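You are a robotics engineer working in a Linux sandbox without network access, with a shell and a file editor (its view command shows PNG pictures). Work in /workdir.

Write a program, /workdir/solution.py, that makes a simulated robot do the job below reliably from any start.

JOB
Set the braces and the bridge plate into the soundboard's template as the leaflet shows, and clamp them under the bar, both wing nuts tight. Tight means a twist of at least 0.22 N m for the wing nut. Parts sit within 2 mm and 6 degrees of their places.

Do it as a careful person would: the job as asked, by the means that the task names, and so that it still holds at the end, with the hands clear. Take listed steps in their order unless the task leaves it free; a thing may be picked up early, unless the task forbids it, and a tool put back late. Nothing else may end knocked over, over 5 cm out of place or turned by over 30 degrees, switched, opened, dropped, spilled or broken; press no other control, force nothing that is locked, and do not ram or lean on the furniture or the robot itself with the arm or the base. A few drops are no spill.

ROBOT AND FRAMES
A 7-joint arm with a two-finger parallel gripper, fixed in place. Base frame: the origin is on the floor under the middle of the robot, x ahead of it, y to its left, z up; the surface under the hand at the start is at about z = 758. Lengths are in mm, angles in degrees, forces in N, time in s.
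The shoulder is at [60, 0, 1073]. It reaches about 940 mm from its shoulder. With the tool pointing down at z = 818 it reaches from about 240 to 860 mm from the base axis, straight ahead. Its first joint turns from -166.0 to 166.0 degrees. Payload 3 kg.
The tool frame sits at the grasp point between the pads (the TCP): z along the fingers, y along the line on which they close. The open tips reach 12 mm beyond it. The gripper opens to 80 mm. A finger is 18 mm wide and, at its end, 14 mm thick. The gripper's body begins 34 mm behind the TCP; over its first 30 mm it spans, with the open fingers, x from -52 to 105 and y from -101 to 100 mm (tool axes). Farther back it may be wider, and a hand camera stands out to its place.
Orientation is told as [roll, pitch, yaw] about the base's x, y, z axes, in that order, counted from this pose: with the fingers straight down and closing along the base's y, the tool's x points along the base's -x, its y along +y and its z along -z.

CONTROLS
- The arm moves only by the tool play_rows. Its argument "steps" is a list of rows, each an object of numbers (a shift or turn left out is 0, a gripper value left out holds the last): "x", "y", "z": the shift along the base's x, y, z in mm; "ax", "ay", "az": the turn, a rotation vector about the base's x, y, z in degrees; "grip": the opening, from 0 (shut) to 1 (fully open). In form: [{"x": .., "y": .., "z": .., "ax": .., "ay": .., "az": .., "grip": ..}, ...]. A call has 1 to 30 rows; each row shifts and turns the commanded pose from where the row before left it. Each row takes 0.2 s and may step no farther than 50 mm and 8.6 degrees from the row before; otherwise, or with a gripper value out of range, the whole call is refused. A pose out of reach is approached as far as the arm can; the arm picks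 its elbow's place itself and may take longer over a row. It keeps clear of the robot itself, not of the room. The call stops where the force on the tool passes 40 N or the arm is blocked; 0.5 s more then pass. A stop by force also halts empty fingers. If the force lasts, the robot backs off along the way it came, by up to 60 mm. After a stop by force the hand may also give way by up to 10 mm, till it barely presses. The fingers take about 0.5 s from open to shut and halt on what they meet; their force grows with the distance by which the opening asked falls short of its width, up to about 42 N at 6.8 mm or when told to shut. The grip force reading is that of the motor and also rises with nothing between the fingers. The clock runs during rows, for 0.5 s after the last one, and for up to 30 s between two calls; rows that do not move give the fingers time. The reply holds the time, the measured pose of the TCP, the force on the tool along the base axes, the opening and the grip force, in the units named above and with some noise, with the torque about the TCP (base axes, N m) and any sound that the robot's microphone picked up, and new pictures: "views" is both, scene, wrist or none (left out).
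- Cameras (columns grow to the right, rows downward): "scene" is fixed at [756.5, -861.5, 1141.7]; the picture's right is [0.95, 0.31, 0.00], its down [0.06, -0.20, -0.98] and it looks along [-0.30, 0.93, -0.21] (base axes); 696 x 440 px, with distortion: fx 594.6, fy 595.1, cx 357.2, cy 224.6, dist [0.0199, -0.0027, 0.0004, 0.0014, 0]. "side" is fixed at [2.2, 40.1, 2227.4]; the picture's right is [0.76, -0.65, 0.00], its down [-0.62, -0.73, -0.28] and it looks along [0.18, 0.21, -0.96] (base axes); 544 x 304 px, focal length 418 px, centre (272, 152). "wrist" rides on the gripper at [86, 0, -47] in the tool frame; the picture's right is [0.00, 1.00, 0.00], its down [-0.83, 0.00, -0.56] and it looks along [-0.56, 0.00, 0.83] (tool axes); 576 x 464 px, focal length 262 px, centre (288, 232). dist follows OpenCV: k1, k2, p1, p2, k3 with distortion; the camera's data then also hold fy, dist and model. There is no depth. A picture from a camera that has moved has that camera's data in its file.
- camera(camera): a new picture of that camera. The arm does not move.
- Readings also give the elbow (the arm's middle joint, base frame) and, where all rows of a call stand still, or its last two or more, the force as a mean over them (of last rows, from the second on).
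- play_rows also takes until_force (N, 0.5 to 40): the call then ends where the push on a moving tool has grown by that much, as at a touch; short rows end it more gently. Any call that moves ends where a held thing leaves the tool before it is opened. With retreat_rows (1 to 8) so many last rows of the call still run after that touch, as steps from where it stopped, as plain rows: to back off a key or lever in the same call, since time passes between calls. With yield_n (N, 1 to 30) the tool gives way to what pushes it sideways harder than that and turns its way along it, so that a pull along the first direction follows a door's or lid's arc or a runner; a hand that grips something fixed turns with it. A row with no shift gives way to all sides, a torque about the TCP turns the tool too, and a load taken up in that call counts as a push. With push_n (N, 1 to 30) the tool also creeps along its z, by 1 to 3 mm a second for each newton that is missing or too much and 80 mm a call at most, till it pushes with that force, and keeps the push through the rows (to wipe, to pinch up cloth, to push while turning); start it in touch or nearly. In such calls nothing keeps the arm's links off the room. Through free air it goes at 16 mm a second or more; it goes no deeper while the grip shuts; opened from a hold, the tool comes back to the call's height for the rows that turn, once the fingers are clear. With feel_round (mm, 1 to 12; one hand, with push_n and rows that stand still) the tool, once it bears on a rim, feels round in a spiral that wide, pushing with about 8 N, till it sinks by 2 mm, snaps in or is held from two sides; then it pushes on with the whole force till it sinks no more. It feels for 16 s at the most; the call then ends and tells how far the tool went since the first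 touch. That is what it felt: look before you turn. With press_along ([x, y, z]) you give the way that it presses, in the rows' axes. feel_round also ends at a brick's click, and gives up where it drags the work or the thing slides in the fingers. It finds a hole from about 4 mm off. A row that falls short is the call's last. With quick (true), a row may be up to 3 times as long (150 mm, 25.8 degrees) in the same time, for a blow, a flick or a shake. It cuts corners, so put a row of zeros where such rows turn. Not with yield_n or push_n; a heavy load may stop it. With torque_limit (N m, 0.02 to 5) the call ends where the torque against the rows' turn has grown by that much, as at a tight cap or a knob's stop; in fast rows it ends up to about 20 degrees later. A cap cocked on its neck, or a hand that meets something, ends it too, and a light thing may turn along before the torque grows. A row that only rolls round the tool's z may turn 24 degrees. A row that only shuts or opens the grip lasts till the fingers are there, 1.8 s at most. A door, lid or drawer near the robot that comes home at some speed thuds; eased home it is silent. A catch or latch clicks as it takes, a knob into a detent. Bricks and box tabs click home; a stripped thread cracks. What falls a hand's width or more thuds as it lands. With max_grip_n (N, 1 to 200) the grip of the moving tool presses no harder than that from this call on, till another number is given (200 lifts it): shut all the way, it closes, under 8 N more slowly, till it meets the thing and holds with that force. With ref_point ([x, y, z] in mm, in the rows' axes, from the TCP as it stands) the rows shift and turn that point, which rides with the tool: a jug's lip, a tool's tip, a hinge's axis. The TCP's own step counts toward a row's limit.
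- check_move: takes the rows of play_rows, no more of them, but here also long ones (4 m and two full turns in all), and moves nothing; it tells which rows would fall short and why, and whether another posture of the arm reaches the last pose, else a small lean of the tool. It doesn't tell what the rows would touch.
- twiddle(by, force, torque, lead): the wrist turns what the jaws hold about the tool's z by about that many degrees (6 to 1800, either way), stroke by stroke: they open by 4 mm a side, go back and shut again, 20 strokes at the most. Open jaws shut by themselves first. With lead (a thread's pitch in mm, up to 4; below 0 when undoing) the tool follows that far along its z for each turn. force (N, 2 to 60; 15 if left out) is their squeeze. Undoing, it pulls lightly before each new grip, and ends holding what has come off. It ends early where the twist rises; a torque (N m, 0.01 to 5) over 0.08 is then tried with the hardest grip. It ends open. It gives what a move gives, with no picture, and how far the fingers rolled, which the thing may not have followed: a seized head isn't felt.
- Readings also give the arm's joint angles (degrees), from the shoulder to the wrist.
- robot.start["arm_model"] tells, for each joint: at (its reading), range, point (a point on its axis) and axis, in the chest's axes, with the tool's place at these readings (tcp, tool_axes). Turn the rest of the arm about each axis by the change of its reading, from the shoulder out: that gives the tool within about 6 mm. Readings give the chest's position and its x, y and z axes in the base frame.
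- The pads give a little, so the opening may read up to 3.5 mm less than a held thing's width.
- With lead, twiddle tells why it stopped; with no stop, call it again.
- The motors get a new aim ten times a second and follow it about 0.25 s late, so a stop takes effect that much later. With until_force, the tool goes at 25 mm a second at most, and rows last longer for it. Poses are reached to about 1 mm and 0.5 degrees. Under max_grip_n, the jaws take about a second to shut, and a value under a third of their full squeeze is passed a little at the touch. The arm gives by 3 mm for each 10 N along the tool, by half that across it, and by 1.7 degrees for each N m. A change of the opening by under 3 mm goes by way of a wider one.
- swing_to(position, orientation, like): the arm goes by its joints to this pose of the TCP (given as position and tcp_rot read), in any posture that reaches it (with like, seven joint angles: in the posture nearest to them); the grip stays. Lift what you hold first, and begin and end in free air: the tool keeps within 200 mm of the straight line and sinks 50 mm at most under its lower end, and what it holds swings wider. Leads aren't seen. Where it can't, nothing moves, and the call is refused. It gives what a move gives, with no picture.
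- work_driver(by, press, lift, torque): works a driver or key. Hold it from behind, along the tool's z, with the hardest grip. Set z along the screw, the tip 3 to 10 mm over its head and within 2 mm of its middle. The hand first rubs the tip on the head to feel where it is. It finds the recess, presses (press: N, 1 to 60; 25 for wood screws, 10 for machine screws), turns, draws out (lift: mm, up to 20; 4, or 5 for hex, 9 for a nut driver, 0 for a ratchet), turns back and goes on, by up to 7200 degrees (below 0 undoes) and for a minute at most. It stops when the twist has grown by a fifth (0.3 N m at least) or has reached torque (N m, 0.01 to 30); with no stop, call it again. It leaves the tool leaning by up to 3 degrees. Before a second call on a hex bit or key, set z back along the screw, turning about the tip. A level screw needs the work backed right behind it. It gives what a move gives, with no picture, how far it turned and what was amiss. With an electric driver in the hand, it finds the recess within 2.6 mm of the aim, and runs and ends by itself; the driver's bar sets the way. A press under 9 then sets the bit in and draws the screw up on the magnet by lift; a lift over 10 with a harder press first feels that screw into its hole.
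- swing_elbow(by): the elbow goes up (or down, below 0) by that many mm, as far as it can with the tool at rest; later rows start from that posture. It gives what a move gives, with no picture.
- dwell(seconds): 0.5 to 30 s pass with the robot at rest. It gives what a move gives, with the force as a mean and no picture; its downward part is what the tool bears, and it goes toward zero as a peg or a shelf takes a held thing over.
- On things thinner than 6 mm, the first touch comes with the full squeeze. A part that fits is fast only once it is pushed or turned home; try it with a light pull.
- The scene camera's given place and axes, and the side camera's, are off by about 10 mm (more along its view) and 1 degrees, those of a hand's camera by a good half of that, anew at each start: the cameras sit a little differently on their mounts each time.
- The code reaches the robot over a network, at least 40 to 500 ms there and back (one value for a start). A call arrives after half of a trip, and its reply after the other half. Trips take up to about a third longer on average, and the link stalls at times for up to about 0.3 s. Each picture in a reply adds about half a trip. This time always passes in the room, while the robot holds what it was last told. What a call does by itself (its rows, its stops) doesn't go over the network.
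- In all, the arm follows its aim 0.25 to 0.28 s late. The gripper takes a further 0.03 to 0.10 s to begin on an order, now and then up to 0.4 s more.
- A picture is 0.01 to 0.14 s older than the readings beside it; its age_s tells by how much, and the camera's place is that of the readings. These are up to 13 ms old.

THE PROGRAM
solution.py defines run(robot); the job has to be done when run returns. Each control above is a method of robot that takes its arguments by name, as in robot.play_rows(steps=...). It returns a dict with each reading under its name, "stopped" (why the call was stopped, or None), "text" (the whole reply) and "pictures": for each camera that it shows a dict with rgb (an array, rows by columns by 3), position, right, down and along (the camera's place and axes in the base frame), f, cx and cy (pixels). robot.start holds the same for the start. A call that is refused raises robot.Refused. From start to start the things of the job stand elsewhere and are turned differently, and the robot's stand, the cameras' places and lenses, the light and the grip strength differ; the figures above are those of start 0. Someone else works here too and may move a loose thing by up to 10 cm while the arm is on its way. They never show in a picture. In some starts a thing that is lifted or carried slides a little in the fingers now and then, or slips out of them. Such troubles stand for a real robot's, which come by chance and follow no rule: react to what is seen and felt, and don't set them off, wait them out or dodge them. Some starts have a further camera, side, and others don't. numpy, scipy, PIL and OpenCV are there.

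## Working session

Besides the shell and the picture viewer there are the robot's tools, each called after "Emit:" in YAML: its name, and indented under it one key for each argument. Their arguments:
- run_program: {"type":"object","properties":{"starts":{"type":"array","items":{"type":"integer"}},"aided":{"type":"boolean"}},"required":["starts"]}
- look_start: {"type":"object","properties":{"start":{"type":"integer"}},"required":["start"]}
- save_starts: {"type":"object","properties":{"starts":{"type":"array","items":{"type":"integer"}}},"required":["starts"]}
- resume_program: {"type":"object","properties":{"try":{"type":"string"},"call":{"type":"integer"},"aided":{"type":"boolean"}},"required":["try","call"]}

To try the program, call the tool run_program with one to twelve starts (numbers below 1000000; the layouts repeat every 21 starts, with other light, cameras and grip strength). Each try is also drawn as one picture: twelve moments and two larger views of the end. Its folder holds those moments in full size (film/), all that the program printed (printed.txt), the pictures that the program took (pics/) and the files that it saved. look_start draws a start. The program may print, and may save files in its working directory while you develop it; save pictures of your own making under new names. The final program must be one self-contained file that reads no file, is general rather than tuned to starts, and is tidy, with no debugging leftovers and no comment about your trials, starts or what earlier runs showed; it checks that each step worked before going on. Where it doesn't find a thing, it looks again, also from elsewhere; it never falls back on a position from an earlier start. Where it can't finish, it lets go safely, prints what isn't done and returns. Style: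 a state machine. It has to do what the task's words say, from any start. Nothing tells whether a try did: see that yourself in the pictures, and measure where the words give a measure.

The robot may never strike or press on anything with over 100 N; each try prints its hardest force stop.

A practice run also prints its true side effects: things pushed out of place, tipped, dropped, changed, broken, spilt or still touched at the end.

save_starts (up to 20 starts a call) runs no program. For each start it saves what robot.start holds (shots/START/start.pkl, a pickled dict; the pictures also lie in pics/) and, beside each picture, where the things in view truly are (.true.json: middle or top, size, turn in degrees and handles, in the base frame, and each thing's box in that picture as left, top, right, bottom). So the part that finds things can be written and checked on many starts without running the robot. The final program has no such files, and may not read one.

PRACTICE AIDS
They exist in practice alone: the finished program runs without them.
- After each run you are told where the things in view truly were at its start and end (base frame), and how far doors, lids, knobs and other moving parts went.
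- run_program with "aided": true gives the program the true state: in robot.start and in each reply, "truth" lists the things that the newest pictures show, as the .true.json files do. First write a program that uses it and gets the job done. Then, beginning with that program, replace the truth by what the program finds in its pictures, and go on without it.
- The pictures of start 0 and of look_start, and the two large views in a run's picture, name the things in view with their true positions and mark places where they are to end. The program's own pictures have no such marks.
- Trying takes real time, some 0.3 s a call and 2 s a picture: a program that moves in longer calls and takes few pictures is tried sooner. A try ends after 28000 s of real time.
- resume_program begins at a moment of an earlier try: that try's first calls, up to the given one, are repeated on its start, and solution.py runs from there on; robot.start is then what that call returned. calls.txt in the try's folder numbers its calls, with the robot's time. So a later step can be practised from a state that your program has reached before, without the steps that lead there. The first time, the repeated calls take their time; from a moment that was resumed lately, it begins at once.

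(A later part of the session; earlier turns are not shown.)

```bash
cd /workdir && ls runs | tail -12; head -c 9000 runs/053_start231/log.txt
```

```text
052_start227
052_start228
052_start229
053_start226
053_start230
053_start231
053_start236
053_start237
053_start239
053_start240
053_start241
053_start244
find_board bridge plate t 0.0 pic 1
calibrate bridge plate t 2.3 pic 2
survey bridge plate t 20.4 pic 7
   loose [('wing n', 362, -153, 0, -2), ('flat n', 508, 1, 0, -6), ('finger', 219, -187, 0, -5), ('wide s', -437, -144, 0, -38), ('short ', 276, -36, 0, 67), ('finger', 390, 179, 0, -6), ('finger', 336, -72, 0, -80), ('long t', -410, 103, 0, 69), ('finger', 450, -161, 0, -43), ('wing n', 251, 289, 0, 173), ('bridge', 307, 86, 14, 21), ('blue-m', -284, 14, 0, 89), ('red-ma', -333, -1, 0, 91), ('clamp ', -99, -193, 0, -4)] cpu 14
choose bridge plate t 41.8 pic 14
   part [307.32  86.3   14.  ] 21 grasp (array([ 0. ,  0. , 14.2]), 180, array([0., 0.]), 36, np.float64(5.0)) slide False cpu 0
take bridge plate t 41.8 pic 14
   fit take/hover bridge plate [ 0.52  0.37  0.    0.    0.   -0.05] 0.87 pics [14]
   play take/come_down/come_near/correct {'until_force': 5}  [-0.38  0.26  0.44  0.13  0.13  0.11] F [-0.64  1.06 -0.1 ] T [0.0, 0.02, 0.0] gap 35.9
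   play take/come_down/lower {'until_force': 5}  [-0.31 -0.1   0.07  0.13  0.13  0.11] F [0.49 0.07 0.1 ] T [0.02, 0.01, -0.02] gap 35.9
   play take/grip {'max_grip_n': 200}  [-0.31 -0.1   0.17  0.13  0.13 -0.39] F [ 0.1   0.07 -0.19] T [-0.05, 0.01, 0.03] gap 22.9
carry bridge plate t 68.4 pic 15
seat bridge plate t 77.3 pic 15
   play seat/line_up/correct {'until_force': 5}  [-0.13  0.7   8.7  -0.12 -0.24  0.01] F [ 0.42 -0.14 -0.7 ] T [0.01, -0.02, 0.0] gap 22.9
   play seat/line_up/correct {'until_force': 5}  [-0.13 -0.58  6.3   0.38  0.26  0.01] F [ 0.43 -0.71  0.3 ] T [0.0, 0.02, -0.03] gap 22.9
   play seat/push_in/lower {'until_force': 3} in row 5: TOUCH [-0.34 -0.93  3.2   0.38  0.26  0.01] F [-0.49 -0.35  0.9 ] T [-0.02, 0.05, 0.01] gap 22.9
   play seat/push_in/press {'push_n': 8, 'press_along': [0, 0, -1], 'feel_round': 3} in row 2: it sank and bears again, or is held from two sides [ 1.14 -0.15  3.1   0.68  0.06 -0.49] F [0.1  0.3  7.43] T [0.04, 0.01, -0.01] gap 22.9
   play seat/line_up/correct {'until_force': 5}  [-0.2   0.63  6.5   0.18  0.06  0.01] F [0.07 0.07 0.1 ] T [0.07, -0.03, -0.01] gap 22.9
   play seat/push_in/lower {'until_force': 3} in row 5: TOUCH [-0.13 -0.58  3.1   0.18  0.06  0.01] F [0.49 0.5  1.3 ] T [0.01, -0.02, 0.02] gap 22.9
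   play seat/push_in/press {'push_n': 8, 'press_along': [0, 0, -1], 'feel_round': 3} in row 2: the force on the tool passed its limit at 40 N (the readings are from af [-5.78 -3.55  2.7  -0.02 -0.04  0.51] F [-0.34  0.41  7.76] T [-0.01, -0.01, 0.01] gap 22.9
   play seat/line_up/correct {'until_force': 5}  [ 0.08  0.34  7.   -0.02 -0.04  0.01] F [-0.    0.42  0.5 ] T [-0.02, 0.02, -0.03] gap 22.9
   play seat/push_in/lower {'until_force': 3} in row 5: TOUCH [ 0.65  0.49  2.8  -0.02 -0.04  0.01] F [-0.21  0.92  0.1 ] T [0.02, 0.02, -0.01] gap 22.9
   play seat/push_in/press {'push_n': 8, 'press_along': [0, 0, -1], 'feel_round': 3} in row 2: the force on the tool passed its limit at 40 N (the readings are from af [-4.65 -0.86  2.8  -0.02 -0.04  0.01] F [ 0.86 -0.83  8.22] T [-0.04, 0.04, 0.01] gap 22.9
check_seated bridge plate t 116.1 pic 15
   fit check_seated/shows_seated bridge plate [-3.73  0.59 -1.49 -0.78 -0.33  0.12] 0.06 pics [15, 16]
search bridge plate t 124.2 pic 17
   trace bridge plate from [-52.64  -0.87  23.3 ] to [-52.64  -0.87  23.3 ] -90 -> [-53.03  -0.83  22.78] [-12.01  -0.15 -90.13]  0.94 pics [17, 18, 19]
   fit search bridge plate [-0.59 -1.97  2.45  4.25 -0.99 -0.39] 0.34 pics [17, 18, 19]
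choose bridge plate t 133.2 pic 20
   part [-53.03  -0.83  22.78] -90 grasp None slide (np.float64(6.0), 0, array([0., 0.]), array([-21.  ,   0.05])) cpu 0
slide_clear bridge plate t 133.2 pic 20
   fit slide_clear/hover bridge plate [-0.23  0.09 -0.   -0.    0.    0.04] 0.63 pics [20]
   play slide_clear/come_down/come_near/correct {'until_force': 5}  [ 0.25 -0.23  0.33  0.04  0.35  0.07] F [-0.14 -0.    0.  ] T [-0.02, 0.01, -0.03] gap 70.1
   play slide_clear/come_down/lower {'until_force': 5}  [-0.03  0.19  0.93  0.04  0.35  0.07] F [ 0.42  0.42 -0.4 ] T [-0.02, 0.01, -0.02] gap 70.1
   play slide_clear {'until_force': 8} in row 5: TOUCH [ 1.31 -0.88  2.43  0.14  0.25 -0.13] F [ 0.78 -0.49  0.8 ] T [0.0, 0.03, 0.0] gap 70.1
search bridge plate t 148.4 pic 21
   trace bridge plate from [-53.03  -0.83  22.78] to [-67.51  -0.8   22.73] -90 -> [-64.9    1.04  24.17] [ -0.66  -0.07 -90.67]  0.95 pics [21, 22, 23]
   fit search bridge plate [ 0.6  -0.56 -1.77 -6.17  0.77 -0.24] 0.24 pics [21, 22, 23]
choose bridge plate t 159.1 pic 24
   part [-64.9    1.04  24.17] -91 grasp (array([ 0. ,  0. , 14.2]), 180, array([0., 0.]), 36, np.float64(5.0)) slide False cpu 0
take bridge plate t 159.1 pic 24
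   fit take/hover bridge plate [ 0.32  0.09 -0.    0.    0.   -0.03] 0.9 pics [24]
   play take/come_down/come_near/correct {'until_force': 5}  [-0.2  -0.02 -0.07 -0.05 -0.18 -0.06] F [-0.5   2.05  0.8 ] T [0.01, 0.01, 0.02] gap 35.8
   play take/come_down/lower {'until_force': 5}  [-0.2  -0.16  0.21 -0.05 -0.18 -0.06] F [-1.13  0.28 -0.4 ] T [-0.04, -0.03, -0.03] gap 35.8
   play take/grip {'max_grip_n': 200}  [-0.2  -0.16  0.11 -0.05 -0.18 -0.06] F [-0.09  0.01  0.08] T [0.01, -0.01, 0.0] gap 22.9
carry bridge plate t 170.4 pic 25
seat bridge plate t 172.1 pic 25
   play seat/line_up/correct {'until_force': 5}  [-0.02  0.47  7.47 -0.12 -0.17 -0.26] F [-0.71 -0.28  0.2 ] T [-0.02, -0.01, -0.01] gap 22.9
   play seat/push_in/lower {'until_force': 3} in row 6: TOUCH [-0.3   0.76  2.47 -0.12 -0.07  0.24] F [ 0.21 -1.48  0.4 ] T [-0.01, 0.01, 0.0] gap 22.9
   play seat/push_in/press {'push_n': 8, 'press_along': [0, 0, -1], 'feel_round': 3} in row 2: the force on the tool passed its limit at 40 N (the readings are from af [-0.73  1.18  2.77 -0.02  0.03  0.34] F [ 0.28 -1.52  8.13] T [0.0, -0.01, 0.0] gap 22.9
   play seat/line_up/correct {'until_force': 5}  [ 0.26  0.05  6.47 -0.02  0.02 -0.16] F [0.57 0.14 0.3 ] T [-0.02, 0.0, 0.01] gap 22.9
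   play seat/push_in/lower {'until_force': 3} in row 6: TOUCH [ 1.47  0.4   3.47 -0.02  0.02 -0.16] F [-0.07 -0.92  0.9 ] T [-0.06, 0.02, -0.01] gap 22.9
   play seat/push_in/press {'push_n': 8, 'press_along': [0, 0, -1], 'feel_round': 3} in row 2: it sank and bears again, or is held from two sides [-0.59  1.46  2.47 -0.02  0.02 -0.16] F [-1.08  0.06  7.81] T [0.01, -0.01, 0.01] gap 23.0
check_seated bridge plate t 190.8 pic 25
   fit check_seated/shows_seated bridge plate [-0.88 -0.25 -0.27 -0.03 -0.06 -0.07] 0.94 pics [25, 26]
choose bridge plate t 199.6 pic 27
choose red-marked cross brace t 199.6 pic 27
inspect red-marked cross brace t 199.6 pic 27
   fit inspect/shows_seated bridge plate [-0.53 -0.17 -0.    0.07  0.03 -0.1 ] 0.96 pics [27, 28, 29, 30]
choose red-marked cross brace t 213.1 pic 31
   part [-333.44   -1.18    0.  ] 91 grasp (array([ 0. ,  0. , 17.7]), 0, array([0., 0.]), 20, np.float64(0.0)) slide False cpu 0
take red-marked cross brace t 213.1 pic 31
   fit take/hover red-marked c [-0.23  0.49  0.    0.    0.   -0.01] 0.63 pics [31]
   play take/come_down/come_near/correct {'until_force': 5}  [-0.97 -0.12 -0.54 -0.04 -0.1   0.21] F [-0.5   0.21  0.7 ] T [0.02, 0.03, 0.03] gap 20.1
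   play take/come_down/lower {'until_force': 5}  [-0.26 -0.26 -0.08 -0.04 -0.1  -0.29] F [ 0.21  0.35 -0.1 ] T [-0.01, -0.02, 0.0] gap 20.1
   play take/grip {'max_grip_n': 200}  [-0.33 -0.19  0.02 -0.04 -0.1  -0.29] F [ 0.37 -0.17  0.09] T [-0.04, 0.03, -0.01] gap 7.4
carry red-marked cross brace t 224.4 pic 32
seat red-marked cross brace t 231.2 pic 32
   play seat/line_up/correct {'until_force': 5}  [ 0.35 -0.23  7.4   0.28  0.13 -0.4 ] F [ 0.07 -0.35  0.  ] T [0.01, 0.01, 0.01] gap 7.4
   play seat/line_up/correct {'until_force': 5}  [-0.36  0.62  7.2  -0.21  0.21  0.1 ] F [-0.28 -0.28 -0.1 ] T [-0.03, 0.02, 0.02] gap 7.4
   play seat/push_in/lower {'until_force': 3} in row 5: TOUCH [-0.5   0.76  3.5  -0.14  0.14  0.1 ] F [-0.85  0.14 -0.1 ] T [0.03, -0.04, 0.03] gap 7.4
   play seat/push_in/press {'push_n': 8, 'press_along': [0, 0, -1], 'feel_round': 3} in row 2: it sank and bears again, or is held from two sides [-0.29 -1.15 -0.5  -0.    0.84  0.19] F [-0.61 -0.09  7.49] T [0.02, 0.02, 0.01] gap 7.4
check_seated red-marked cross brace t 243.7 pic 32
   fit check_seated/shows_seated red-marked c [-0.4  -0.28 -0.08 -0.02  0.19  0.02] 0.84 pics [32, 33]
choose red-marked cross brace t 258.0 pic 34
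choose blue-marked cross brace t 258.0 pic 34
   part [-284.06   14.16    0.  ] 89 grasp (array([13.36, -0.  , 19.71]), 180, array([ 0., 16.]), 20, np.float64(4.0)) slide False cpu 0
take blue-marked cross brace t 258.0 pic 34
   fit take/hover blue-marked  [ 0.64  0.16  0.    0.    0.   -0.02] 0.63 pics [34]
   play take/come_down/come_near/correct {'until_force': 5}  [-0.27  0.76  0.34  0.1  -0.14 -0.13] F [ 0.14  0.57 -0.5 ] T [0.01, 0.01, 0.0] gap 20.0
   play take/come_down/lower {'until_force': 5}  [-0.41  0.9  -0.52  0.   -0.14 -0.13] F [-0.14  0.42 -0.2 ] T [0.0, 0.01, -0.02] gap 20.0
   play
```

```bash
cd /workdir && for d in runs/049* runs/052* runs/053* runs/045* runs/040*; do echo "== $d"; awk '/^take bridge|^seat bridge|^check_seated bridge/{p=1} /^choose|^carry|^search/{p=0} p' $d/log.txt | grep -E "take/grip|push_in|shows_seated" | sed -e "s/{[^}]*}//" -e 's/play //' -e 's/in row [0-9]*: //' -e 's/it sank and bears again, or is held from two sides/SANK/' -e 's/the force on the tool passed its limit at 40 N (the readings are from af/STOP40/' -e 's/ T \[.*//' | cut -c1-130; done 2>/dev/null | head -190
```

```text
== runs/049_start211
   take/grip   [ 0.13  0.09 -0.53  0.19 -0.   -0.1 ] F [-0.04 -0.06 -0.21]
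   seat/push_in/lower  TOUCH [-0.84  0.92  3.5  -0.09 -0.04  0.11] F [ 0.99 -0.14  0.2 ]
   seat/push_in/press  SANK [ 0.08 -0.29  2.    0.41 -0.04  0.21] F [ 0.5  -2.11  7.59]
   fit check_seated/shows_seated bridge plate [-0.23 -0.17 -0.12 -0.   -0.04 -0.12] 0.94 pics [16, 17]
== runs/049_start212
   take/grip   [ 0.72  0.25 -0.2  -0.06  0.26  0.41] F [-0.12  0.05  0.07]
   seat/push_in/lower  TOUCH [-0.8  -0.35  3.6   0.2   0.05  0.1 ] F [-0.4  0.8  0.2]
   seat/push_in/press  SANK [ 0.11 -1.05  2.5  -0.   -0.05  0.9 ] F [0.59 0.43 7.75]
   fit check_seated/shows_seated bridge plate [ 0.73 -0.47 -0.27 -1.61 -0.34  0.16] 0.93 pics [14, 15]
== runs/049_start213
   take/grip   [-0.65 -0.99 -0.29 -0.45  0.02  0.13] F [-0.13  0.07  0.13]
   take/grip   [ 0.19 -0.16 -0.55  0.02 -0.09 -0.05] F [0.13 0.03 0.1 ]
   seat/push_in/lower  TOUCH [-0.09 -0.77  1.95  0.06 -0.06 -0.  ] F [-1.2   0.49  0.3 ]
   fit check_seated/shows_seated bridge plate [ 0.75  0.51  0.02 -0.32 -0.24 -0.25] 0.93 pics [18, 19]
== runs/049_start214
   take/grip   [-0.4  -0.08  1.01 -0.1   0.13  0.09] F [ 0.18  0.   -0.17]
   seat/push_in/lower  TOUCH [-0.4   0.63  2.8   0.05  0.16 -0.16] F [ 0.85 -0.14 -0.7 ]
   seat/push_in/press   [-0.46 -4.11  0.6  -0.15 -0.14 -0.06] F [ 0.24 -0.13  7.4 ]
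   fit check_seated/shows_seated bridge plate [ 0.46 -0.32 -0.47 -0.91 -0.12  0.04] 0.93 pics [14, 15]
== runs/049_start217
   take/grip   [-0.26 -0.38 -0.   -0.58 -0.04  0.34] F [ 0.21 -0.31 -0.44]
   seat/push_in/lower  TOUCH [-0.47 -0.04  1.7  -0.07  0.14 -0.24] F [-0.21 -1.2   0.5 ]
   fit check_seated/shows_seated bridge plate [-0.2  -0.14 -0.17  0.32 -0.1   0.06] 0.93 pics [16, 17]
== runs/049_start38
   take/grip   [ 0.54 -0.46  0.36  0.41  0.12 -0.12] F [-0.15 -0.19 -0.23]
   seat/push_in/lower  TOUCH [-0.94  1.01  3.3   0.13  0.06 -0.04] F [-0.28 -0.14  0.6 ]
   seat/push_in/press  SANK [ 0.26  0.09  1.9   0.23  0.15 -0.54] F [ 0.6  -1.27  7.65]
   fit check_seated/shows_seated bridge plate [ 0.28  0.34 -0.71 -0.45  0.13 -0.34] 0.89 pics [14, 15]
== runs/052_start221
   take/grip   [ 0.58  0.19  0.56 -0.22  0.05  0.43] F [0.27 0.05 0.09]
   seat/push_in/lower  TOUCH [-0.03  0.24  1.7   0.08 -0.05  0.19] F [0.  0.  0.3]
   fit check_seated/shows_seated bridge plate [-0.32 -0.36 -0.36  0.29  0.03  0.15] 0.93 pics [14, 15]
== runs/052_start222
   take/grip   [-0.77 -0.2  -0.48  0.07  0.22 -0.27] F [ 0.17 -0.2  -0.01]
   seat/push_in/lower  TOUCH [-0.01 -0.01  3.3   0.19 -0.09 -0.17] F [-0.14  0.57 -0.4 ]
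   seat/push_in/press  STOP40 [ 0.13  0.13  2.2   0.09 -0.09 -0.17] F [ 0.05 -1.61  2.94]
   fit check_seated/shows_seated bridge plate [-0.3   0.25 -0.24 -0.76  0.    0.19] 0.93 pics [14, 15]
== runs/052_start224
   take/grip   [-0.42 -0.01  0.23  0.11 -0.26 -0.14] F [0.01 0.01 0.33]
   seat/push_in/lower  TOUCH [ 0.29 -0.47  1.4  -0.21  0.03 -0.36] F [ 0.28 -0.71  1.  ]
   fit check_seated/shows_seated bridge plate [-0.12 -0.3  -0.32 -0.3   0.03  0.03] 0.93 pics [14, 15]
== runs/052_start225
   take/grip   [ 0.02  0.03  0.08 -0.07 -0.12 -0.17] F [0.48 0.07 0.09]
   seat/push_in/lower  TOUCH [0.27 1.05 2.2  0.2  0.01 0.01] F [ 0.35 -0.07  1.3 ]
   fit check_seated/shows_seated bridge plate [-0.6  -0.14 -0.09  0.2   0.01  0.18] 0.93 pics [15, 16]
== runs/052_start226
   take/grip   [ 0.26 -0.66  0.28 -0.12  0.21 -0.22] F [ 0.18 -0.05 -0.15]
   seat/push_in/lower  TOUCH [ 0.29  0.56  2.5   0.18  0.01 -0.37] F [ 0.07 -0.21  0.6 ]
   seat/push_in/press  SANK [ 0.93 -0.36  2.7   0.09  0.31 -0.77] F [ 0.65 -0.61  7.85]
   seat/push_in/lower  TOUCH [ 0.36 -0.22  2.4  -0.22 -0.09  0.13] F [-0.07 -0.64  0.  ]
   seat/push_in/press  SANK [ 0.78 -0.36  2.5   0.18  0.01 -0.37] F [0.41 0.17 7.55]
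   fit check_seated/shows_seated bridge plate [ 0.24 -0.13 -0.39 -0.51 -0.14 -0.12] 0.93 pics [14, 15]
== runs/052_start227
   take/grip   [ 0.43 -0.13  0.53 -0.18 -0.07  0.3 ] F [0.06 0.23 0.09]
   seat/push_in/lower  TOUCH [ 0.44  0.06  1.4   0.02 -0.15  0.01] F [-0.21  0.35  0.8 ]
   fit check_seated/shows_seated bridge plate [ 0.61 -0.08 -0.09 -0.16 -0.14  0.36] 0.9 pics [14, 15]
== runs/052_start228
   take/grip   [ 0.31 -0.51  0.31 -0.01  0.05 -0.23] F [-0.01  0.16  0.09]
   seat/push_in/lower  TOUCH [ 0.42  0.27  2.2  -0.3  -0.05 -0.38] F [ 0.3 -1.   0.5]
   seat/push_in/press  SANK [ 0.81 -0.64  2.2   0.4   0.15 -0.18] F [-0.07 -0.84  7.59]
   seat/push_in/lower  TOUCH [-0.58  0.17  3.    0.   -0.25  0.32] F [ 0.8 -0.8  2. ]
   seat/push_in/press  SANK [ 0.81 -0.64  2.    0.2  -0.05 -0.28] F [ 0.95 -0.77  7.85]
   fit check_seated/shows_seated bridge plate [-0.16 -0.26 -0.61 -0.01  0.08  0.05] 0.94 pics [14, 15]
== runs/052_start229
   take/grip   [0.49 0.36 0.37 0.08 0.04 0.24] F [0.1  0.07 0.18]
   seat/push_in/lower  TOUCH [-0.46 -0.32  2.9   0.19 -0.06 -0.14] F [-0.71 -0.71  0.7 ]
   seat/push_in/press  SANK [ 0.32 -1.23  1.4   0.79  0.24  0.26] F [-0.34 -1.58  7.44]
   fit check_seated/shows_seated bridge plate [ 0.47 -0.03 -0.29 -0.52 -0.07 -0.05] 0.93 pics [14, 15]
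== runs/053_start226
   take/grip   [ 0.73 -0.24  0.14  0.11  0.26 -0.06] F [-0.11 -0.03  0.34]
   seat/push_in/lower  TOUCH [-0.72  0.27  3.8  -0.19 -0.34  0.09] F [0.14 0.71 0.3 ]
   seat/push_in/press  SANK [ 1.26  0.98  2.4  -0.08  0.26 -0.11] F [-0.19 -0.74  7.75]
   fit check_seated/shows_seated bridge plate [-0.22 -0.46 -0.44 -1.26  0.06  0.03] 0.93 pics [14, 15]
== runs/053_start230
   take/grip   [ 0.04  0.33  0.14 -0.21  0.38  0.01] F [-0.06 -0.06  0.05]
== runs/053_start231
   take/grip   [-0.31 -0.1   0.17  0.13  0.13 -0.39] F [ 0.1   0.07 -0.19]
   seat/push_in/lower  TOUCH [-0.34 -0.93  3.2   0.38  0.26  0.01] F [-0.49 -0.35  0.9 ]
   seat/push_in/press  SANK [ 1.14 -0.15  3.1   0.68  0.06 -0.49] F [0.1  0.3  7.43]
   seat/push_in/lower  TOUCH [-0.13 -0.58  3.1   0.18  0.06  0.01] F [0.49 0.5  1.3 ]
   seat/push_in/press  STOP40 [-5.78 -3.55  2.7  -0.02 -0.04  0.51] F [-0.34  0.41  7.76]
   seat/push_in/lower  TOUCH [ 0.65  0.49  2.8  -0.02 -0.04  0.01] F [-0.21  0.92  0.1 ]
   seat/push_in/press  STOP40 [-4.65 -0.86  2.8  -0.02 -0.04  0.01] F [ 0.86 -0.83  8.22]
   fit check_seated/shows_seated bridge plate [-3.73  0.59 -1.49 -0.78 -0.33  0.12] 0.06 pics [15, 16]
   take/grip   [-0.2  -0.16  0.11 -0.05 -0.18 -0.06] F [-0.09  0.01  0.08]
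   seat/push_in/lower  TOUCH [-0.3   0.76  2.47 -0.12 -0.07  0.24] F [ 0.21 -1.48  0.4 ]
   seat/push_in/press  STOP40 [-0.73  1.18  2.77 -0.02  0.03  0.34] F [ 0.28 -1.52  8.13]
   seat/push_in/lower  TOUCH [ 1.47  0.4   3.47 -0.02  0.02 -0.16] F [-0.07 -0.92  0.9 ]
   seat/push_in/press  SANK [-0.59  1.46  2.47 -0.02  0.02 -0.16] F [-1.08  0.06  7.81]
   fit check_seated/shows_seated bridge plate [-0.88 -0.25 -0.27 -0.03 -0.06 -0.07] 0.94 pics [25, 26]
== runs/053_start236
   take/grip   [-0.54 -0.23 -1.17  0.11 -0.15 -0.02] F [-0.08 -0.19 -0.06]
   seat/push_in/lower  TOUCH [-0.76 -0.36  3.4  -0.01  0.04  0.14] F [-0.8 -0.1 -0.4]
   fit check_seated/shows_seated bridge plate [ 0.19  0.31 -0.14 -0.26  0.3  -0.14] 0.93 pics [14, 15]
== runs/053_start237
   take/grip   [-0.02  0.41 -0.14 -0.26  0.14 -0.09] F [ 0.05 -0.01  0.1 ]
   seat/push_in/lower  TOUCH [ 0.11 -0.49  3.1   0.16 -0.09  0.  ] F [0.5  0.07 1.  ]
   seat/push_in/press  SANK [ 0.96 -1.34  3.    0.06  0.01 -0.1 ] F [ 0.89 -1.09  7.86]
   fit check_seated/shows_seated bridge plate [ 1.97  0.42  2.1   1.88 -2.04  0.01] 0.94 pics [14, 15]
   take/grip   [-0.47  0.42  0.08 -0.01 -0.16  0.02] F [ 0.06 -0.1   0.23]
   seat/push_in/lower  TOUCH [ 0.1  -0.08  1.87 -0.04  0.14 -0.12] F [-0.5  -0.78  1.5 ]
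   fit check_seated/shows_seated bridge plate [-0.08 -0.45 -0.46 -0.25  0.02  0.11] 0.93 pics [20, 21]
== runs/053_start239
   take/grip   [-0.17 -0.38  0.06 -0.11 -0.03 -0.19] F [-0.01  0.04  0.16]
   seat/push_in/lower  TOUCH [-0.73 -0.01  3.6  -0.11  0.23  0.33] F [ 0.14 -0.14  0.1 ]
   seat/push_in/press  SANK [ 0.82 -1.    2.    0.09 -0.07 -0.27] F [ 0.56 -0.19  7.8 ]
   fit check_seated/shows_seated bridge plate [ 0.26 -0.16 -0.07  0.34  0.1   0.18] 0.93 pics [16, 17]
== runs/053_start240
   take/grip   [ 0.04 -0.24 -0.52 -0.23 -0.22  0.17] F [0.01 0.06 0.16]
   seat/push_in/lower  TOUCH [ 0.03 -1.08  2.2   0.13 -0.17 -0.23] F [ 0.28 -0.42  0.4 ]
   fit check_seated/shows_seated bridge plate [ 0.71 -0.09 -0.03 -0.2  -0.04 -0.05] 0.93 pics [14, 15]
== runs/053_start241
   take/grip   [ 0.53 -0.49 -0.16 -0.15  0.45  0.05] F [0.01 0.22 0.04]
   seat/push_in/lower  STOP40 [ 0.23  0.25  2.7  -0.1   0.26  0.06] F [ 0.92 -0.64  0.1 ]
   seat/push_in/press  SANK [ 0.79 -0.32  2.6   0.2   0.26 -0.44] F [ 0.23 -1.09  7.64]
   fit check_seated/shows_seated bridge plate [ 0.38  0.1  -0.52  0.11 -0.05  0.03] 0.93 pics [14, 15]
== runs/053_start244
   take/grip   [ 0.3   0.88  0.27 -0.23 -0.13 -0.29] F [-0.03 -0.04  0.06]
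   seat/push_in/lower  TOUCH [ 0.44  0.14  3.   -0.04  0.2   0.09] F [ 0.49 -0.07 -0.2 ]
   seat/push_in/press  STOP40 [ 0.09  0.07  1.5  -0.04  0.1   0.09] F [ 0.33 -2.44  5.54]
   fit check_seated/shows_seated bridge plate [-0.37 -0.15 -0.43 -0.72 -0.12  0.26] 0.94 pics [14, 15]
== runs/045_start33
   take/grip   [ 0.35  0.19  0.65 -0.   -0.36 -0.1 ] F [-0.39  0.13 -0.09]
   seat/push_in/lower  TOUCH [-0.44 -0.7   3.5  -0.03  0.24  0.05] F [0.71 0.57 0.1 ]
   seat/push_in/press   [ 0.34 -2.04  1.    0.07 -0.15 -1.35] F [0.09 0.26 7.39]
== runs/045_start38
   take/grip   [ 1.02 -0.43 -0.62  0.15  0.22 -0.25] F [0.2  0.05 0.21]
   take/grip   [-0.16 -0.68 -0.52 -0.02 -0.02  0.12] F [0.28 0.21 2.  ]
   take/grip   [0.14 0.   0.   0.   0.   0.  ] F [ 0.1   0.06 -0.23]
   seat/push_in/lower  TOUCH [ 0.09 -0.51  0.74 -0.06 -0.02  0.03] F [-0.36  0.64  0.7 ]
== runs/045_start41
   take/grip   [-0.07  0.08  0.11 -0.08 -0.02 -0.06] F [0.1  0.07 0.1 ]
   seat/push_in/lower  TOUCH [-0.14  0.51  2.7   0.12 -0.01 -0.22] F [-0.21 -1.34  0.8 ]
== runs/040_start31
   seat/push_in/lower  TOUCH [ 0.11  0.68  3.5   0.22 -0.14  0.02] F [-0.14 -0.99  0.  ]
   seat/push_in/press  SANK [ 0.54 -0.31  1.6   0.02  0.16 -0.08] F [-0.33 -1.58  7.34]
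== runs/040_start33
== runs/040_start34
   seat/push_in/lower  TOUCH [-0.11  0.68  2.8   0.23  0.14 -0.24] F [ 0.14 -0.71  0.4 ]
   seat/push_in/press  STOP40 [ 0.03 -0.03  1.1   0.23  0.04 -0.14] F [-0.78 -1.97  4.38]
== runs/040_start38
   seat/push_in/lower  TOUCH [ 1.09 -0.41  2.43  0.05  0.09 -0.12] F [-1.13 -0.71 -0.1 ]
   seat/push_in/press  SANK [ 0.88  0.09  2.33 -0.25 -0.01 -0.02] F [ 0.5  -0.94  7.43]
== runs/040_start41
   seat/push_in/lower  TOUCH [ 0.11  0.11  1.9   0.02 -0.03 -0.22] F [-0.14 -1.13 -0.3 ]
== runs/040_start47
   seat/push_in/lower  TOUCH [ 0.56 -0.62  1.6  -0.29  0.19 -0.02] F [-0.3 -0.2 -0.1]
```

```bash
cd /workdir && cat dev/src/40_plan.py
```

```text
# ---------------------------------------------------------------------------- planning

WORK_AREA = (620.0, 350.0)
CLUTTER_HEIGHT = 30.0
MAX_STRETCH = 708.0
MAX_WRIST_TURN = 140.0
RELEASE_SLACK = 2.5
OVERHANG = 1.5
EASY = 12               # the cost under which a grasp needs no preparing
# The gripper's body, the box on its one side, the camera on its other, and the wrist.
BODY_POINTS = np.concatenate([
    *(lattice((-x, x), (-y, y), (z, z), 8)
      for x, y, z in ((19, 96, -34), (23, 102, -43), (27, 102, -65), (32, 102, -100))),
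    lattice((-53, -28), (-19, 19), (-84, -43), 9),
    *(lattice((x, x), (-19, 19), (z, z), 8) for x, z in (
        (40, -78), (55, -70), (68, -60), (78, -53), (88, -46), (98, -56), (108, -68), (92, -86))),
    *(at_height(circle(58, 12), z) for z in (-110, -180, -260))])


@cache
def finger_points(gap):
    """Points on the tips and the outer faces of the fingers."""
    points = []
    for z, inner, outer, half in FINGER_LEVELS[:3]:
        points.append(lattice((-half, half), (gap / 2 + inner, gap / 2 + outer), (z, z), 2.5))
    points.append(lattice((-10, 10), (gap / 2 + 2, gap / 2 + 22), (-16, -16), 4))
    points = np.concatenate(points)
    return np.r_[points, points * (1, -1, 1)]


def within_reach(tool, shoulder):
    return (stretch(tool, shoulder) < MAX_STRETCH and norm((tool[:3, 3] - shoulder)[:2]) > 230 and
            abs(wrist_turn(tool, shoulder)) < MAX_WRIST_TURN and wrist_place(tool, shoulder)[2] > 115)


def strain(tool, shoulder):
    """A cost for poses near the limits of the arm."""
    return (max(stretch(tool, shoulder) - 660, 0) / 6 +
            max(abs(wrist_turn(tool, shoulder)) - 110, 0) / 10)


class Bench:
    """What is known to stand where."""

    def __init__(self, views):
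        free = carve(views, 0)[0]
        wall, front = np.argmax(free.sum(0) > 60), np.argmax(free.sum(1) > 200)
        right, back = (WORK_AREA - MAP_ORIGIN).astype(int)
        leaflet = find_leaflet(free)
        self.surface = np.zeros(MAP_SHAPE, bool)
        self.surface[front + 3:, wall + 3:] = True
        stand = apply(leaflet, lattice((-212, 212), (0, 200), (0, 0), 500))
        self.surface &= ~footprint([FIXTURE[0].corners, stand], 2)
        self.region = self.surface.copy()
        self.region[back:] = self.region[:, right:] = False
        self.fixed = np.zeros(MAP_SHAPE, np.float32)
        self.fixed[:, :wall] = 2000
        for depth in range(0, 140, 3):
            step = apply(leaflet, lattice((-214, 214), (depth, 200), (0, 0), 500))
            self.fixed[footprint([step])] = (depth + 3) / LEAFLET_SLOPE
        for solid in FIXTURE:
            self.fixed[footprint([solid.corners])] = solid.corners[:, 2].max()
        for polygon, height in ((TEMPLATE, TEMPLATE_TOP), (SOUND_HOLE, BOARD_TOP)):
            cv2.fillPoly(self.fixed, [np.round(polygon - MAP_ORIGIN).astype(np.int32)], height)
        self.loose, self.seated, self.rests = [], [], []
        self.clutter = np.zeros(MAP_SHAPE, bool)

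    def update(self, views, wanted):
        """Replaces the loose things by those that the views show."""
        self.loose = find_things(views, wanted, self.region)
        for thing in self.loose:
            if thing.kind is PLATE and thing.pose[2, 3] > REST.height / 2:
                self.rests = [Thing(REST, raised(thing.pose, -REST.height))]
        known = footprint([c for thing in self.loose + self.rests for c in thing.corners], 9)
        self.clutter = grown(grown(carve(views, 3)[1] & self.surface & ~known, -2), 3)

    def add(self, thing):
        self.loose.append(thing)
        self.clutter &= ~footprint(thing.corners, 16)

    def leads(self):
        """Trails for a part that is missing: through unknown things, and all over the board."""
        count, _, stats, centres = cv2.connectedComponentsWithStats(np.uint8(self.clutter & self.region))
        yaws = range(0, 180, 10)
        trails = [[pose(*centres[i] + MAP_ORIGIN, 0, yaw) for yaw in yaws]
                  for i in range(1, count) if stats[i, 4] > 150]
        return trails + [[pose(*point, yaw) for point in lattice((x, x + 100), (y, y + 120), (24, 24), 25)
                          for yaw in yaws] for x in (-230, -110, 10, 130) for y in (-130, 10)]

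    def floor(self, thing):
        """The map of where a thing may be slid to."""
        level = self.surface if thing.pose[2, 3] < 5 else self.fixed == TEMPLATE_TOP
        return level | footprint(thing.corners, 4)

    def terrain(self, without=None):
        """The heights of all that is known."""
        heights = self.fixed.copy()
        for thing in self.loose + self.seated + self.rests:
            for solid, corners in zip(thing.kind.solids, thing.corners) if thing is not without else ():
                cells = footprint([corners])
                places = at_height(np.argwhere(cells)[:, ::-1] + MAP_ORIGIN, 0)
                tops = [(apply(thing.pose, face[0]) - places) @ normal / normal[2] for face, normal
                        in zip(solid.faces, solid.normals @ thing.pose[:3, :3].T) if normal[2] > 0.5]
                heights[cells] = np.maximum(heights[cells], np.min(tops, axis=0))
        return heights

    def room(self, without=None):
        return Room(np.maximum(self.terrain(without), np.float32(CLUTTER_HEIGHT) * self.clutter))


class Room:
    """A height map for keeping the hand clear."""

    def __init__(self, heights):
        self.heights, self.padded = heights, {}

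    def headroom(self, points, margin):
        """How high the lowest of some points is above what lies within a margin of it."""
        if margin not in self.padded:
            kernel = cv2.getStructuringElement(cv2.MORPH_ELLIPSE, (2 * margin + 1,) * 2)
            self.padded[margin] = cv2.dilate(self.heights, kernel)
        return np.min(points[:, 2] - sample(self.padded[margin], points[:, :2] - MAP_ORIGIN))

    def admits(self, tool, fingers, margin):
        return (self.headroom(apply(tool, fingers), margin) > 0.3 and
                self.headroom(apply(tool, BODY_POINTS), margin + 2) > 2)


def wrist_turn(tool, shoulder):
    """How far the wrist is turned from the middle of its range."""
    return wrap(heading_and_lean(tool)[0] - bearing(tool[:3, 3] - shoulder) - 45)


def wrist_place(tool, shoulder):
    """Where the wrist is when the arm holds this pose with the least stretch."""
    behind = tool[:3, 3] - 207 * tool[:3, 2]
    inward = shoulder - behind
    inward -= inward @ tool[:3, 2] * tool[:3, 2]
    return behind + 88 * inward / norm(inward)


def stretch(tool, shoulder):
    return norm(wrist_place(tool, shoulder) - shoulder)


def drawn_in(tool, shoulder, room=None):
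    """A pose for looking, moved toward the robot until it is within reach and clear."""
    for _ in range(30):
        if stretch(tool, shoulder) < MAX_STRETCH - 3 and (
                room is None or room.admits(tool, finger_points(FULL_GAP), 10)):
            break
        back = (shoulder - tool[:3, 3])[:2]
        tool = pose(*back / norm(back) * 10, 3) @ tool
    return tool


def line(start, goal, pace=45.0):
    """A straight path with at most that many mm from pose to pose."""
    step = step_between(start, goal)
    count = int(max(norm(step[:3]) / pace, norm(step[3:]) / 8)) + 1
    return [stepped(start, step * k / count) for k in range(1, count + 1)]


def screw(start, axis, angle, sink, pace):
    """A clockwise turn about a vertical axis, with at most that many degrees from pose to pose."""
    count = int(np.ceil(abs(angle) / pace))
    return [pose(*axis, -sink * k / count, -angle * k / count) @ pose(*-axis) @ start
            for k in range(1, count + 1)]


def arc(start, goal, shoulder, inward=0.0, pace=45.0):
    """A path that swings round the shoulder and keeps the wrist within its range."""
    def polar(tool):
        offset = tool[:3, 3] - shoulder
        return np.r_[norm(offset[:2]), bearing(offset), offset[2], wrist_turn(tool, shoulder),
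                     heading_and_lean(tool)[1]]

    def cartesian(share):
        radius, azimuth, z, turn, *lean = first + share * change
        radius -= inward * np.sin(np.pi * share)
        place = shoulder + apply(pose(z=z, yaw=azimuth), (radius, 0, 0))
        return stepped(hand_pose(*place, azimuth + turn + 45), np.r_[0, 0, 0, lean])

    first, change = polar(start), polar(goal) - polar(start)
    change[1] = wrap(change[1])
    sweep = np.radians(change[1]) * max(first[0], first[0] + change[0])
    length = norm([abs(change[0]) + np.pi * inward, sweep, change[2]])
    turn = np.hypot(change[1] + change[3], norm(change[4:]))
    count = int(max(length, 6 * turn) / pace) + 1
    return [cartesian(k / count) for k in range(1, count + 1)]


def plan_route(start, goal, room, shoulder, points, pace):
    """The lowest clear way up, across and down for some points of the tool frame."""
    low, high = sorted((start[2, 3], goal[2, 3]))
    options = product((0, 12, 25, 40, 60, 90, 130, 180, 240), (0, 60, 130, 200))
    for lift, inward in sorted(options, key=lambda option: option[0] + option[1] / 2):
        ends = [raised(end, max(min(high, 80) + lift - end[2, 3], 0)) for end in (start, goal)]
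        fine = arc(*ends, shoulder, inward, 12)
        margin = [min(10, 1 + min(k, len(fine) - 1 - k)) for k in range(len(fine))]
        if all(norm((tool[:3, 3] - shoulder)[:2]) > 220 and room.headroom(apply(tool, points), m) > 7
               for tool, m in zip(fine, margin)):
            return (line(start, ends[0], pace) + [ends[0]] + arc(*ends, shoulder, inward, pace) +
                    [ends[1]] + line(ends[1], goal, pace))
    raise Trouble('no clear way is found')


def way_round_board(start, stud):
    """Places over the level bench by which a nut gets to a stud; a fall does least harm there."""
    side = np.sign(stud[0])
    if norm(start, np.inf) < 225 and abs(start[1]) < 142:
        return []
    front = [(x, -185) for x in side * np.array([-265, 0, 265]) if side * x > side * start[0]]
    return np.array([*front * bool(side * start[0] < 225 and (start[1] < 142 or side * start[0] < 0)),
                     (side * 265, 0)])


def last_stretch(trail, end):
    """The poses of a trail that led up to a pose on it. A fall is noticed about that late."""
    distances = np.array([norm(step_between(place, end)) for place in trail])
    return [place for place, distance in zip(trail[:distances.argmin()], distances) if distance < 110] + [end]


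# The tool's pose in a part's frame, and what lies between the pads there.
Hold = namedtuple('Hold', 'tool width cost')


@dataclass
class Grasp:
    """A hold, the opening to come with, and where the part goes: to its seat, or aside first."""
    hold: np.ndarray
    width: float
    gap: float
    seat: np.ndarray
    cost: float
    aside: bool = False


def end_holds(kind):
    """Ways to grip a toppled nut or finger brace by its ends, with the lowest corners of the pads.

    The hand leans toward the part's top, so that leaning the other way turns the part upright.
    """
    ways = []
    for lean, way in product(range(0, 49, 4), (1, -1)):
        tool = hand_pose(0, 0, 0.5, 90 - 90 * way, way * lean) @ pose(way * PAD_HALF_WIDTH, 0, -TIP)
        if kind.tilt:
            ways.append(Hold(pose(np.interp(lean, (0, 16, 48), (13, 7.5, 5.5))) @ tool, kind.width, lean / 16))
        elif lean >= 32:
            corner = pose(0, 5.5 - kind.width / 2, kind.height - BRACE_END, 90)
            ways.append(Hold(corner @ tool, kind.length, (48 - lean) / 8))
    return sorted(ways, key=lambda way: way.cost)


def holds_at(places, tips):
    """Holds at some places (x, y, skew, width, height, cost), with the fingertips at some heights."""
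    ways = []
    for (x, y, skew, width, height, cost), tip, way, pitch in product(places, tips, (1, -1), range(-40, 41, 8)):
        slant = abs(np.sin(np.radians(pitch)))
        depth = height - tip - 0.5 * PAD_HALF_WIDTH * slant
        if depth >= 2.8:
            tool = hand_pose(x, y, tip + PAD_HALF_WIDTH * slant, 90 - 90 * way + skew, pitch) @ pose(z=-TIP)
            ways.append(Hold(tool, width, cost + abs(pitch) / 4 + max(8 - depth, 0)))
    return sorted(ways, key=lambda way: way.cost)


def offsets(limit):
    return np.arange(-(limit // 5), limit // 5 + 1) * 5


@cache
def holds(kind):
    """Ways to grip a part across its width so that its pose in the hand is known, the best first."""
    if kind.toppled_from in (NUT, FINGER):
        return end_holds(kind)
    limit, tips, skews = kind.length / 2 - 12, (5.5, 10.5), (0,)
    if kind is NUT:
        limit, tips, skews = 0, (2,), (0, -14, 14, -28, 28)
    elif kind is PLATE:
        limit, tips = 10, (2,)
    elif kind is CLAMP:
        limit = 45
    elif kind.toppled_from:
        limit, tips = kind.length / 2 - taper(kind.length) - 4, (2,)
    # Gripped far from its notch, the blue brace pivots in the fingers and jams at the crossing.
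    best_x, weight = {CLAMP: (0, 0.3), BLUE: (10, 0.2)}.get(kind, (0, 0.06))
    return holds_at([(x, 0, skew, kind.width, kind.top(abs(x) + 5), abs(x - best_x) * weight + abs(skew) / 7)
                     for x, skew in product(offsets(limit), skews)
                     if not (kind.mark and abs(x - NOTCH_X) < 12)], tips)


@cache
def rough_holds(kind):
    """Ways to get a brace out of a tight place: high up, where it tapers, or by its ends."""
    if kind.colour != 'spruce':
        return holds(kind)
    standing = kind.toppled_from or kind
    width_at = (lambda x: kind.width) if kind.width == standing.width else standing.top
    places = [(x, (width_at(abs(x) - 5) - kind.width) / 2, 0, width_at(abs(x) - 5), kind.top(abs(x) + 5),
               abs(x) / 30) for x in offsets(kind.length / 2 - 8)]
    if kind.length < FULL_GAP:
        end = kind.length / 2
        places.append((0, (width_at(end) - kind.width) / 2, 90, kind.length, kind.top(end), 1))
    return holds_at(places, (2, 4.5, 7, 10))


def plan_grasp(thing, seats, room, shoulder, limit=np.inf, ways=holds):
    """The best grasp under a cost that suits both where a part lies and one of its seats."""
    kind, stance, best = thing.kind, thing.stance, None
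    margins = {5: 0, 3: 2, 2: 6, 1: 14}
    roll = abs(thing.pose[2, 1]) if abs(thing.pose[2, 1]) > 0.1 and kind.colour != 'steel' else 0
    bulge, sag = kind.height * roll, kind.width / 2 * roll
    for hold, width, cost in ways(kind):
        if cost >= limit:
            break
        gaps = {margin: round(width + bulge) + 2 * margin + 2 for margin in margins}
        lift = np.clip(0.5 + sag - room.headroom(apply(stance @ hold, finger_points(gaps[1])), 1), 0, 2)
        hold, cost = raised(hold, lift - sag), cost + 2 * lift
        tool = stance @ hold
        if not (room.admits(tool, finger_points(gaps[1]), 1) and within_reach(tool, shoulder)):
            continue
        margin = next(m for m in margins if room.admits(tool, finger_points(gaps[m]), m))
        cost += margins[margin] + strain(tool, shoulder)
        for seat in seats:
            if cost >= limit:
                break
            there = raised(seat @ hold, 2 if kind is PLATE else 0)
            fingers = finger_points(round(width) + 2 * RELEASE_SLACK)
            spare = next((m for m in margins if room.admits(there, fingers, m)), None)
            if spare and within_reach(there, shoulder):
                total = cost + margins[spare] / 2 + strain(there, shoulder)
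                if total < limit:
                    best = Grasp(hold, width, gaps[margin], seat, total, bool(kind.toppled_from))
                    limit = total
    return best


def clearings(kind, room):
    """Poses in which a part lies free on the bench."""
    ways = [pose(x, y, 0, yaw) for x, y, yaw in product((-320, 320, -400, 400), (-40, -90, -140), (0, 180, 90, 270))]
    places = [Thing(kind, way).underside for way in ways]
    return [way for way, points in zip(ways, places) if points[:, 1].min() > -190 and room.headroom(points, 20) > -1]


def plan_detour(thing, stopovers, room, shoulder, limit=np.inf):
    """A grasp under a cost by which a part is only moved to a stopover, to be gripped anew."""
    grasp = plan_grasp(thing, stopovers, room, shoulder, limit - EASY / 2, rough_holds)
    return grasp and replace(grasp, cost=grasp.cost + EASY / 2, aside=True)


def landing(kind, ledge):
    """The brace on its foot, as it comes down from a ledge."""
    return Thing(kind.toppled_from, ledge @ pose(0, -9, -BOARD_TOP))


def ledges(kind, seats, room, shoulder):
    """Poses in which a toppled brace juts out over the board's edge, its foot outward.

    Let go there, it tips off and makes a quarter turn on its way down to the bench.
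    """
    length, width = BOARD_SIZE
    ways = [pose(yaw=yaw) @ pose(x, -across / 2 - OVERHANG, BOARD_TOP)
            for yaw, (along, across) in zip(range(0, 360, 90), [(length, width), (width, length)] * 2)
            for x in np.linspace(15 - along / 2, along / 2 - 15, 7)]
    strip = lattice((-kind.length / 2 - 5, kind.length / 2 + 5), (-25, -4), (1 - BOARD_TOP,) * 2, 4)
    clear = [way for way in ways if room.headroom(apply(way, strip), 3) > 0 and
             room.headroom(Thing(kind, way).underside, 3) > -1]
    return [way for way in clear if plan_grasp(landing(kind, way), seats, room, shoulder, EASY)] or clear


def footings(thing, room, shoulder):
    """Poses in which a toppled nut or finger brace is turned back up, on an end of the board.

    There the hand can lean far. A nut rights itself if it is let go nearly upright.
    """
    kind = thing.kind
    if kind.toppled_from is FINGER:
        turn = raised(set_down(kind.solids, pose(roll=90)), 11)
        return [pose(side * (220 - kind.height), y, BOARD_TOP, 90 * side) @ turn
                for side in (-1, 1) for y in (-80, 80)]
    for tilt in (5, 15, 25):
        turn = set_down(kind.solids, pose(pitch=tilt - kind.tilt))
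        ways = [pose(side * 193, y, BOARD_TOP, 90 + 90 * side + yaw) @ turn
                for side in (-1, 1) for y in (-90, 90) for yaw in (-30, 0, 30)]
        if plan_grasp(thing, ways, room, shoulder, EASY):
            break
    return ways


def goals_for(thing, seats, room, shoulder):
    """Where a part goes next: to its seat, or first to where it gets back on its foot."""
    if thing.kind.toppled_from in (NUT, FINGER):
        return footings(thing, room, shoulder)
    return ledges(thing.kind, seats, room, shoulder) if thing.kind.toppled_from else seats


@dataclass
class Slide:
    """A way to slide a part: the fingers pinch it, press on its top, or rake it along from one side.

    It holds the tool's first pose and the directions to go in, both in the part's frame. A rake
    goes some way (the play) before the part has turned to it (by the skew) and moves along.
    """
    hold: np.ndarray
    gap: float
    angles: tuple
    play: float = 0.0
    skew: float = 0.0
    may_topple: bool = False
    pinch: bool = False


def pinches():
    """Ways to drag a nut by the ends of both wings, or by the faces of one."""
    ends = [(hand_pose(0, y, 10, heading + skew), 46)
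            for y, skew in ((0, 0), (0, -14), (0, 14), (-4, 0), (4, 0)) for heading in (90, -90)]
    faces = [(hand_pose(x, 0, 8, heading), 12) for x in (-20, 20) for heading in (0, 180)]
    return [Slide(tips @ pose(pitch=pitch) @ pose(z=-TIP), gap, tuple(range(0, 360, 15)), pinch=True)
            for pitch in (0, -12, 12) for tips, gap in ends + faces]


@cache
def rakes(kind):
    """Ways to push on a part's flank with the sides of both fingers, the best first.

    A tall part tilts until it lies against fingers that lean over it.
    """
    gap = float(np.clip(kind.length - 46, 4, 70))
    ways = []
    for x, side, skew, way, lean in product(
            (0, -gap / 3, gap / 3), (90, -90), (0, -12, 12, -24, 24), (1, -1), range(0, 33, 8)):
        play = (6 + (gap / 2 + 14 + abs(x)) * abs(np.tan(np.radians(skew))) +
                (kind.height - 2) * np.tan(np.radians(lean)))
        tool = (pose(yaw=skew) @ pose(x, yaw=side) @
                hand_pose(1 - play - kind.width / 2, 0, 2.5, 90 - 90 * way, way * lean) @
                pose(way * PAD_HALF_WIDTH, 0, -TIP))
        topples = np.tan(np.radians(lean)) > 0.65 * kind.width / kind.height
        ways.append((abs(x) / 4 + lean + abs(skew), Slide(tool, gap, (side + skew,), play, skew, topples)))
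    return [slide for _, slide in sorted(ways, key=lambda way: way[0])]


@cache
def presses(kind):
    """Ways to press on a part with the fingertips, the best first.

    A tall part tips over unless it goes mostly along its length.
    """
    angles = tuple(angle for angle in np.arange(28) * 90 / 7
                   if abs(np.sin(np.radians(angle))) <= 0.9 * kind.width / kind.height)
    flat = max(kind.length / 2 - taper(kind.length) - 10, 0)
    leans = [(0, 0), *((pitch, 0) for pitch in (-10, 10, -20, 20, -30, 30)),
             *((0, roll) for roll in (-8, 8, -16, 16))]
    ways = []
    for x, y, heading, (pitch, roll) in product({0, -flat, flat}, (0, -4, 4, -8, 8), range(0, 360, 30), leans):
        if not (y and (pitch or roll)):
            lowest = pose(8 * np.sign(pitch), 12 * np.sign(roll), -TIP)
            tool = hand_pose(x, y, kind.height, heading, pitch, roll) @ lowest
            ways.append((abs(x) / 20 + abs(y) / 2 + abs(pitch) / 2 + abs(roll), Slide(tool, 0, angles)))
    return [slide for _, slide in sorted(ways, key=lambda way: way[0])]


def plan_slide(thing, room, floor, shoulder, merit):
    """A short slide over the floor (a map) to a place that has some merit, or None.

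    Returns the slide, the tool's shift and the part's new pose.
    """
    def shift(angle, distance):
        return pose(*apply(pose(yaw=bearing(thing.pose[:3, 0]) + angle), (distance, 0, 0)))

    def admitted(slide, angle=0, distance=0):
        tools = (shift(angle, d) @ stance @ slide.hold for d in np.arange(distance, -10, -10).clip(0))
        return all(within_reach(tool, shoulder) and room.admits(tool, finger_points(slide.gap), margin)
                   for tool in tools)

    stance, every = thing.stance, rakes(thing.kind)
    safe = [slide for slide in every if not slide.may_topple]
    square = [slide for slide in safe if not slide.skew]
    from_above = pinches() if thing.kind is NUT else presses(thing.kind)
    for slides, margin in ((square, 3), (safe, 3), (from_above, 3), (every, 3), (from_above, 1)):
        slides = [slide for slide in slides if admitted(slide)]
        ways = {(angle, slide.skew) for slide in slides for angle in slide.angles}
        for distance in range(15, 140, 10):
            found = []
            for angle, skew in sorted(ways):
                moved = Thing(thing.kind, shift(angle, distance) @ stance @ pose(yaw=skew))
                points = moved.underside
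                if (room.headroom(points, min(distance // 10, 3)) < -4 or
                        not sample(floor, points[:, :2] - MAP_ORIGIN).all()):
                    ways.remove((angle, skew))
                    continue
                slide = next((slide for slide in slides if angle in slide.angles and
                              admitted(slide, angle, distance + slide.play)), None)
                value = slide and merit(moved)
                if value:
                    found.append((value, slide, shift(angle, distance + slide.play), moved.pose))
            if found:
                return max(found, key=lambda way: way[0])[1:]
    return None
```

```bash
cd /workdir && ls runs/053_start231; grep -n -i "force" runs/053_start231/calls.txt | grep -i "stop\|40 N" | head; sed -n 1,5p runs/053_start231/calls.txt; grep -l "40 N" runs/0[45]*/log.txt | wc -l; grep -h "40 N" runs/04[5-9]*/log.txt runs/05*/log.txt | awk '{print $2}' | sort | uniq -c
```

```text
calls.txt
film
film.png
joints.txt
log.pkl
log.txt
pics
printed.txt
solution.py
1 1.5 s play_rows
2 2.3 s play_rows
3 4.9 s play_rows
4 5.7 s play_rows
5 8.6 s play_rows
8
      1 seat/push_in/lower
      8 seat/push_in/press
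      1 take/grip
      1 the
```

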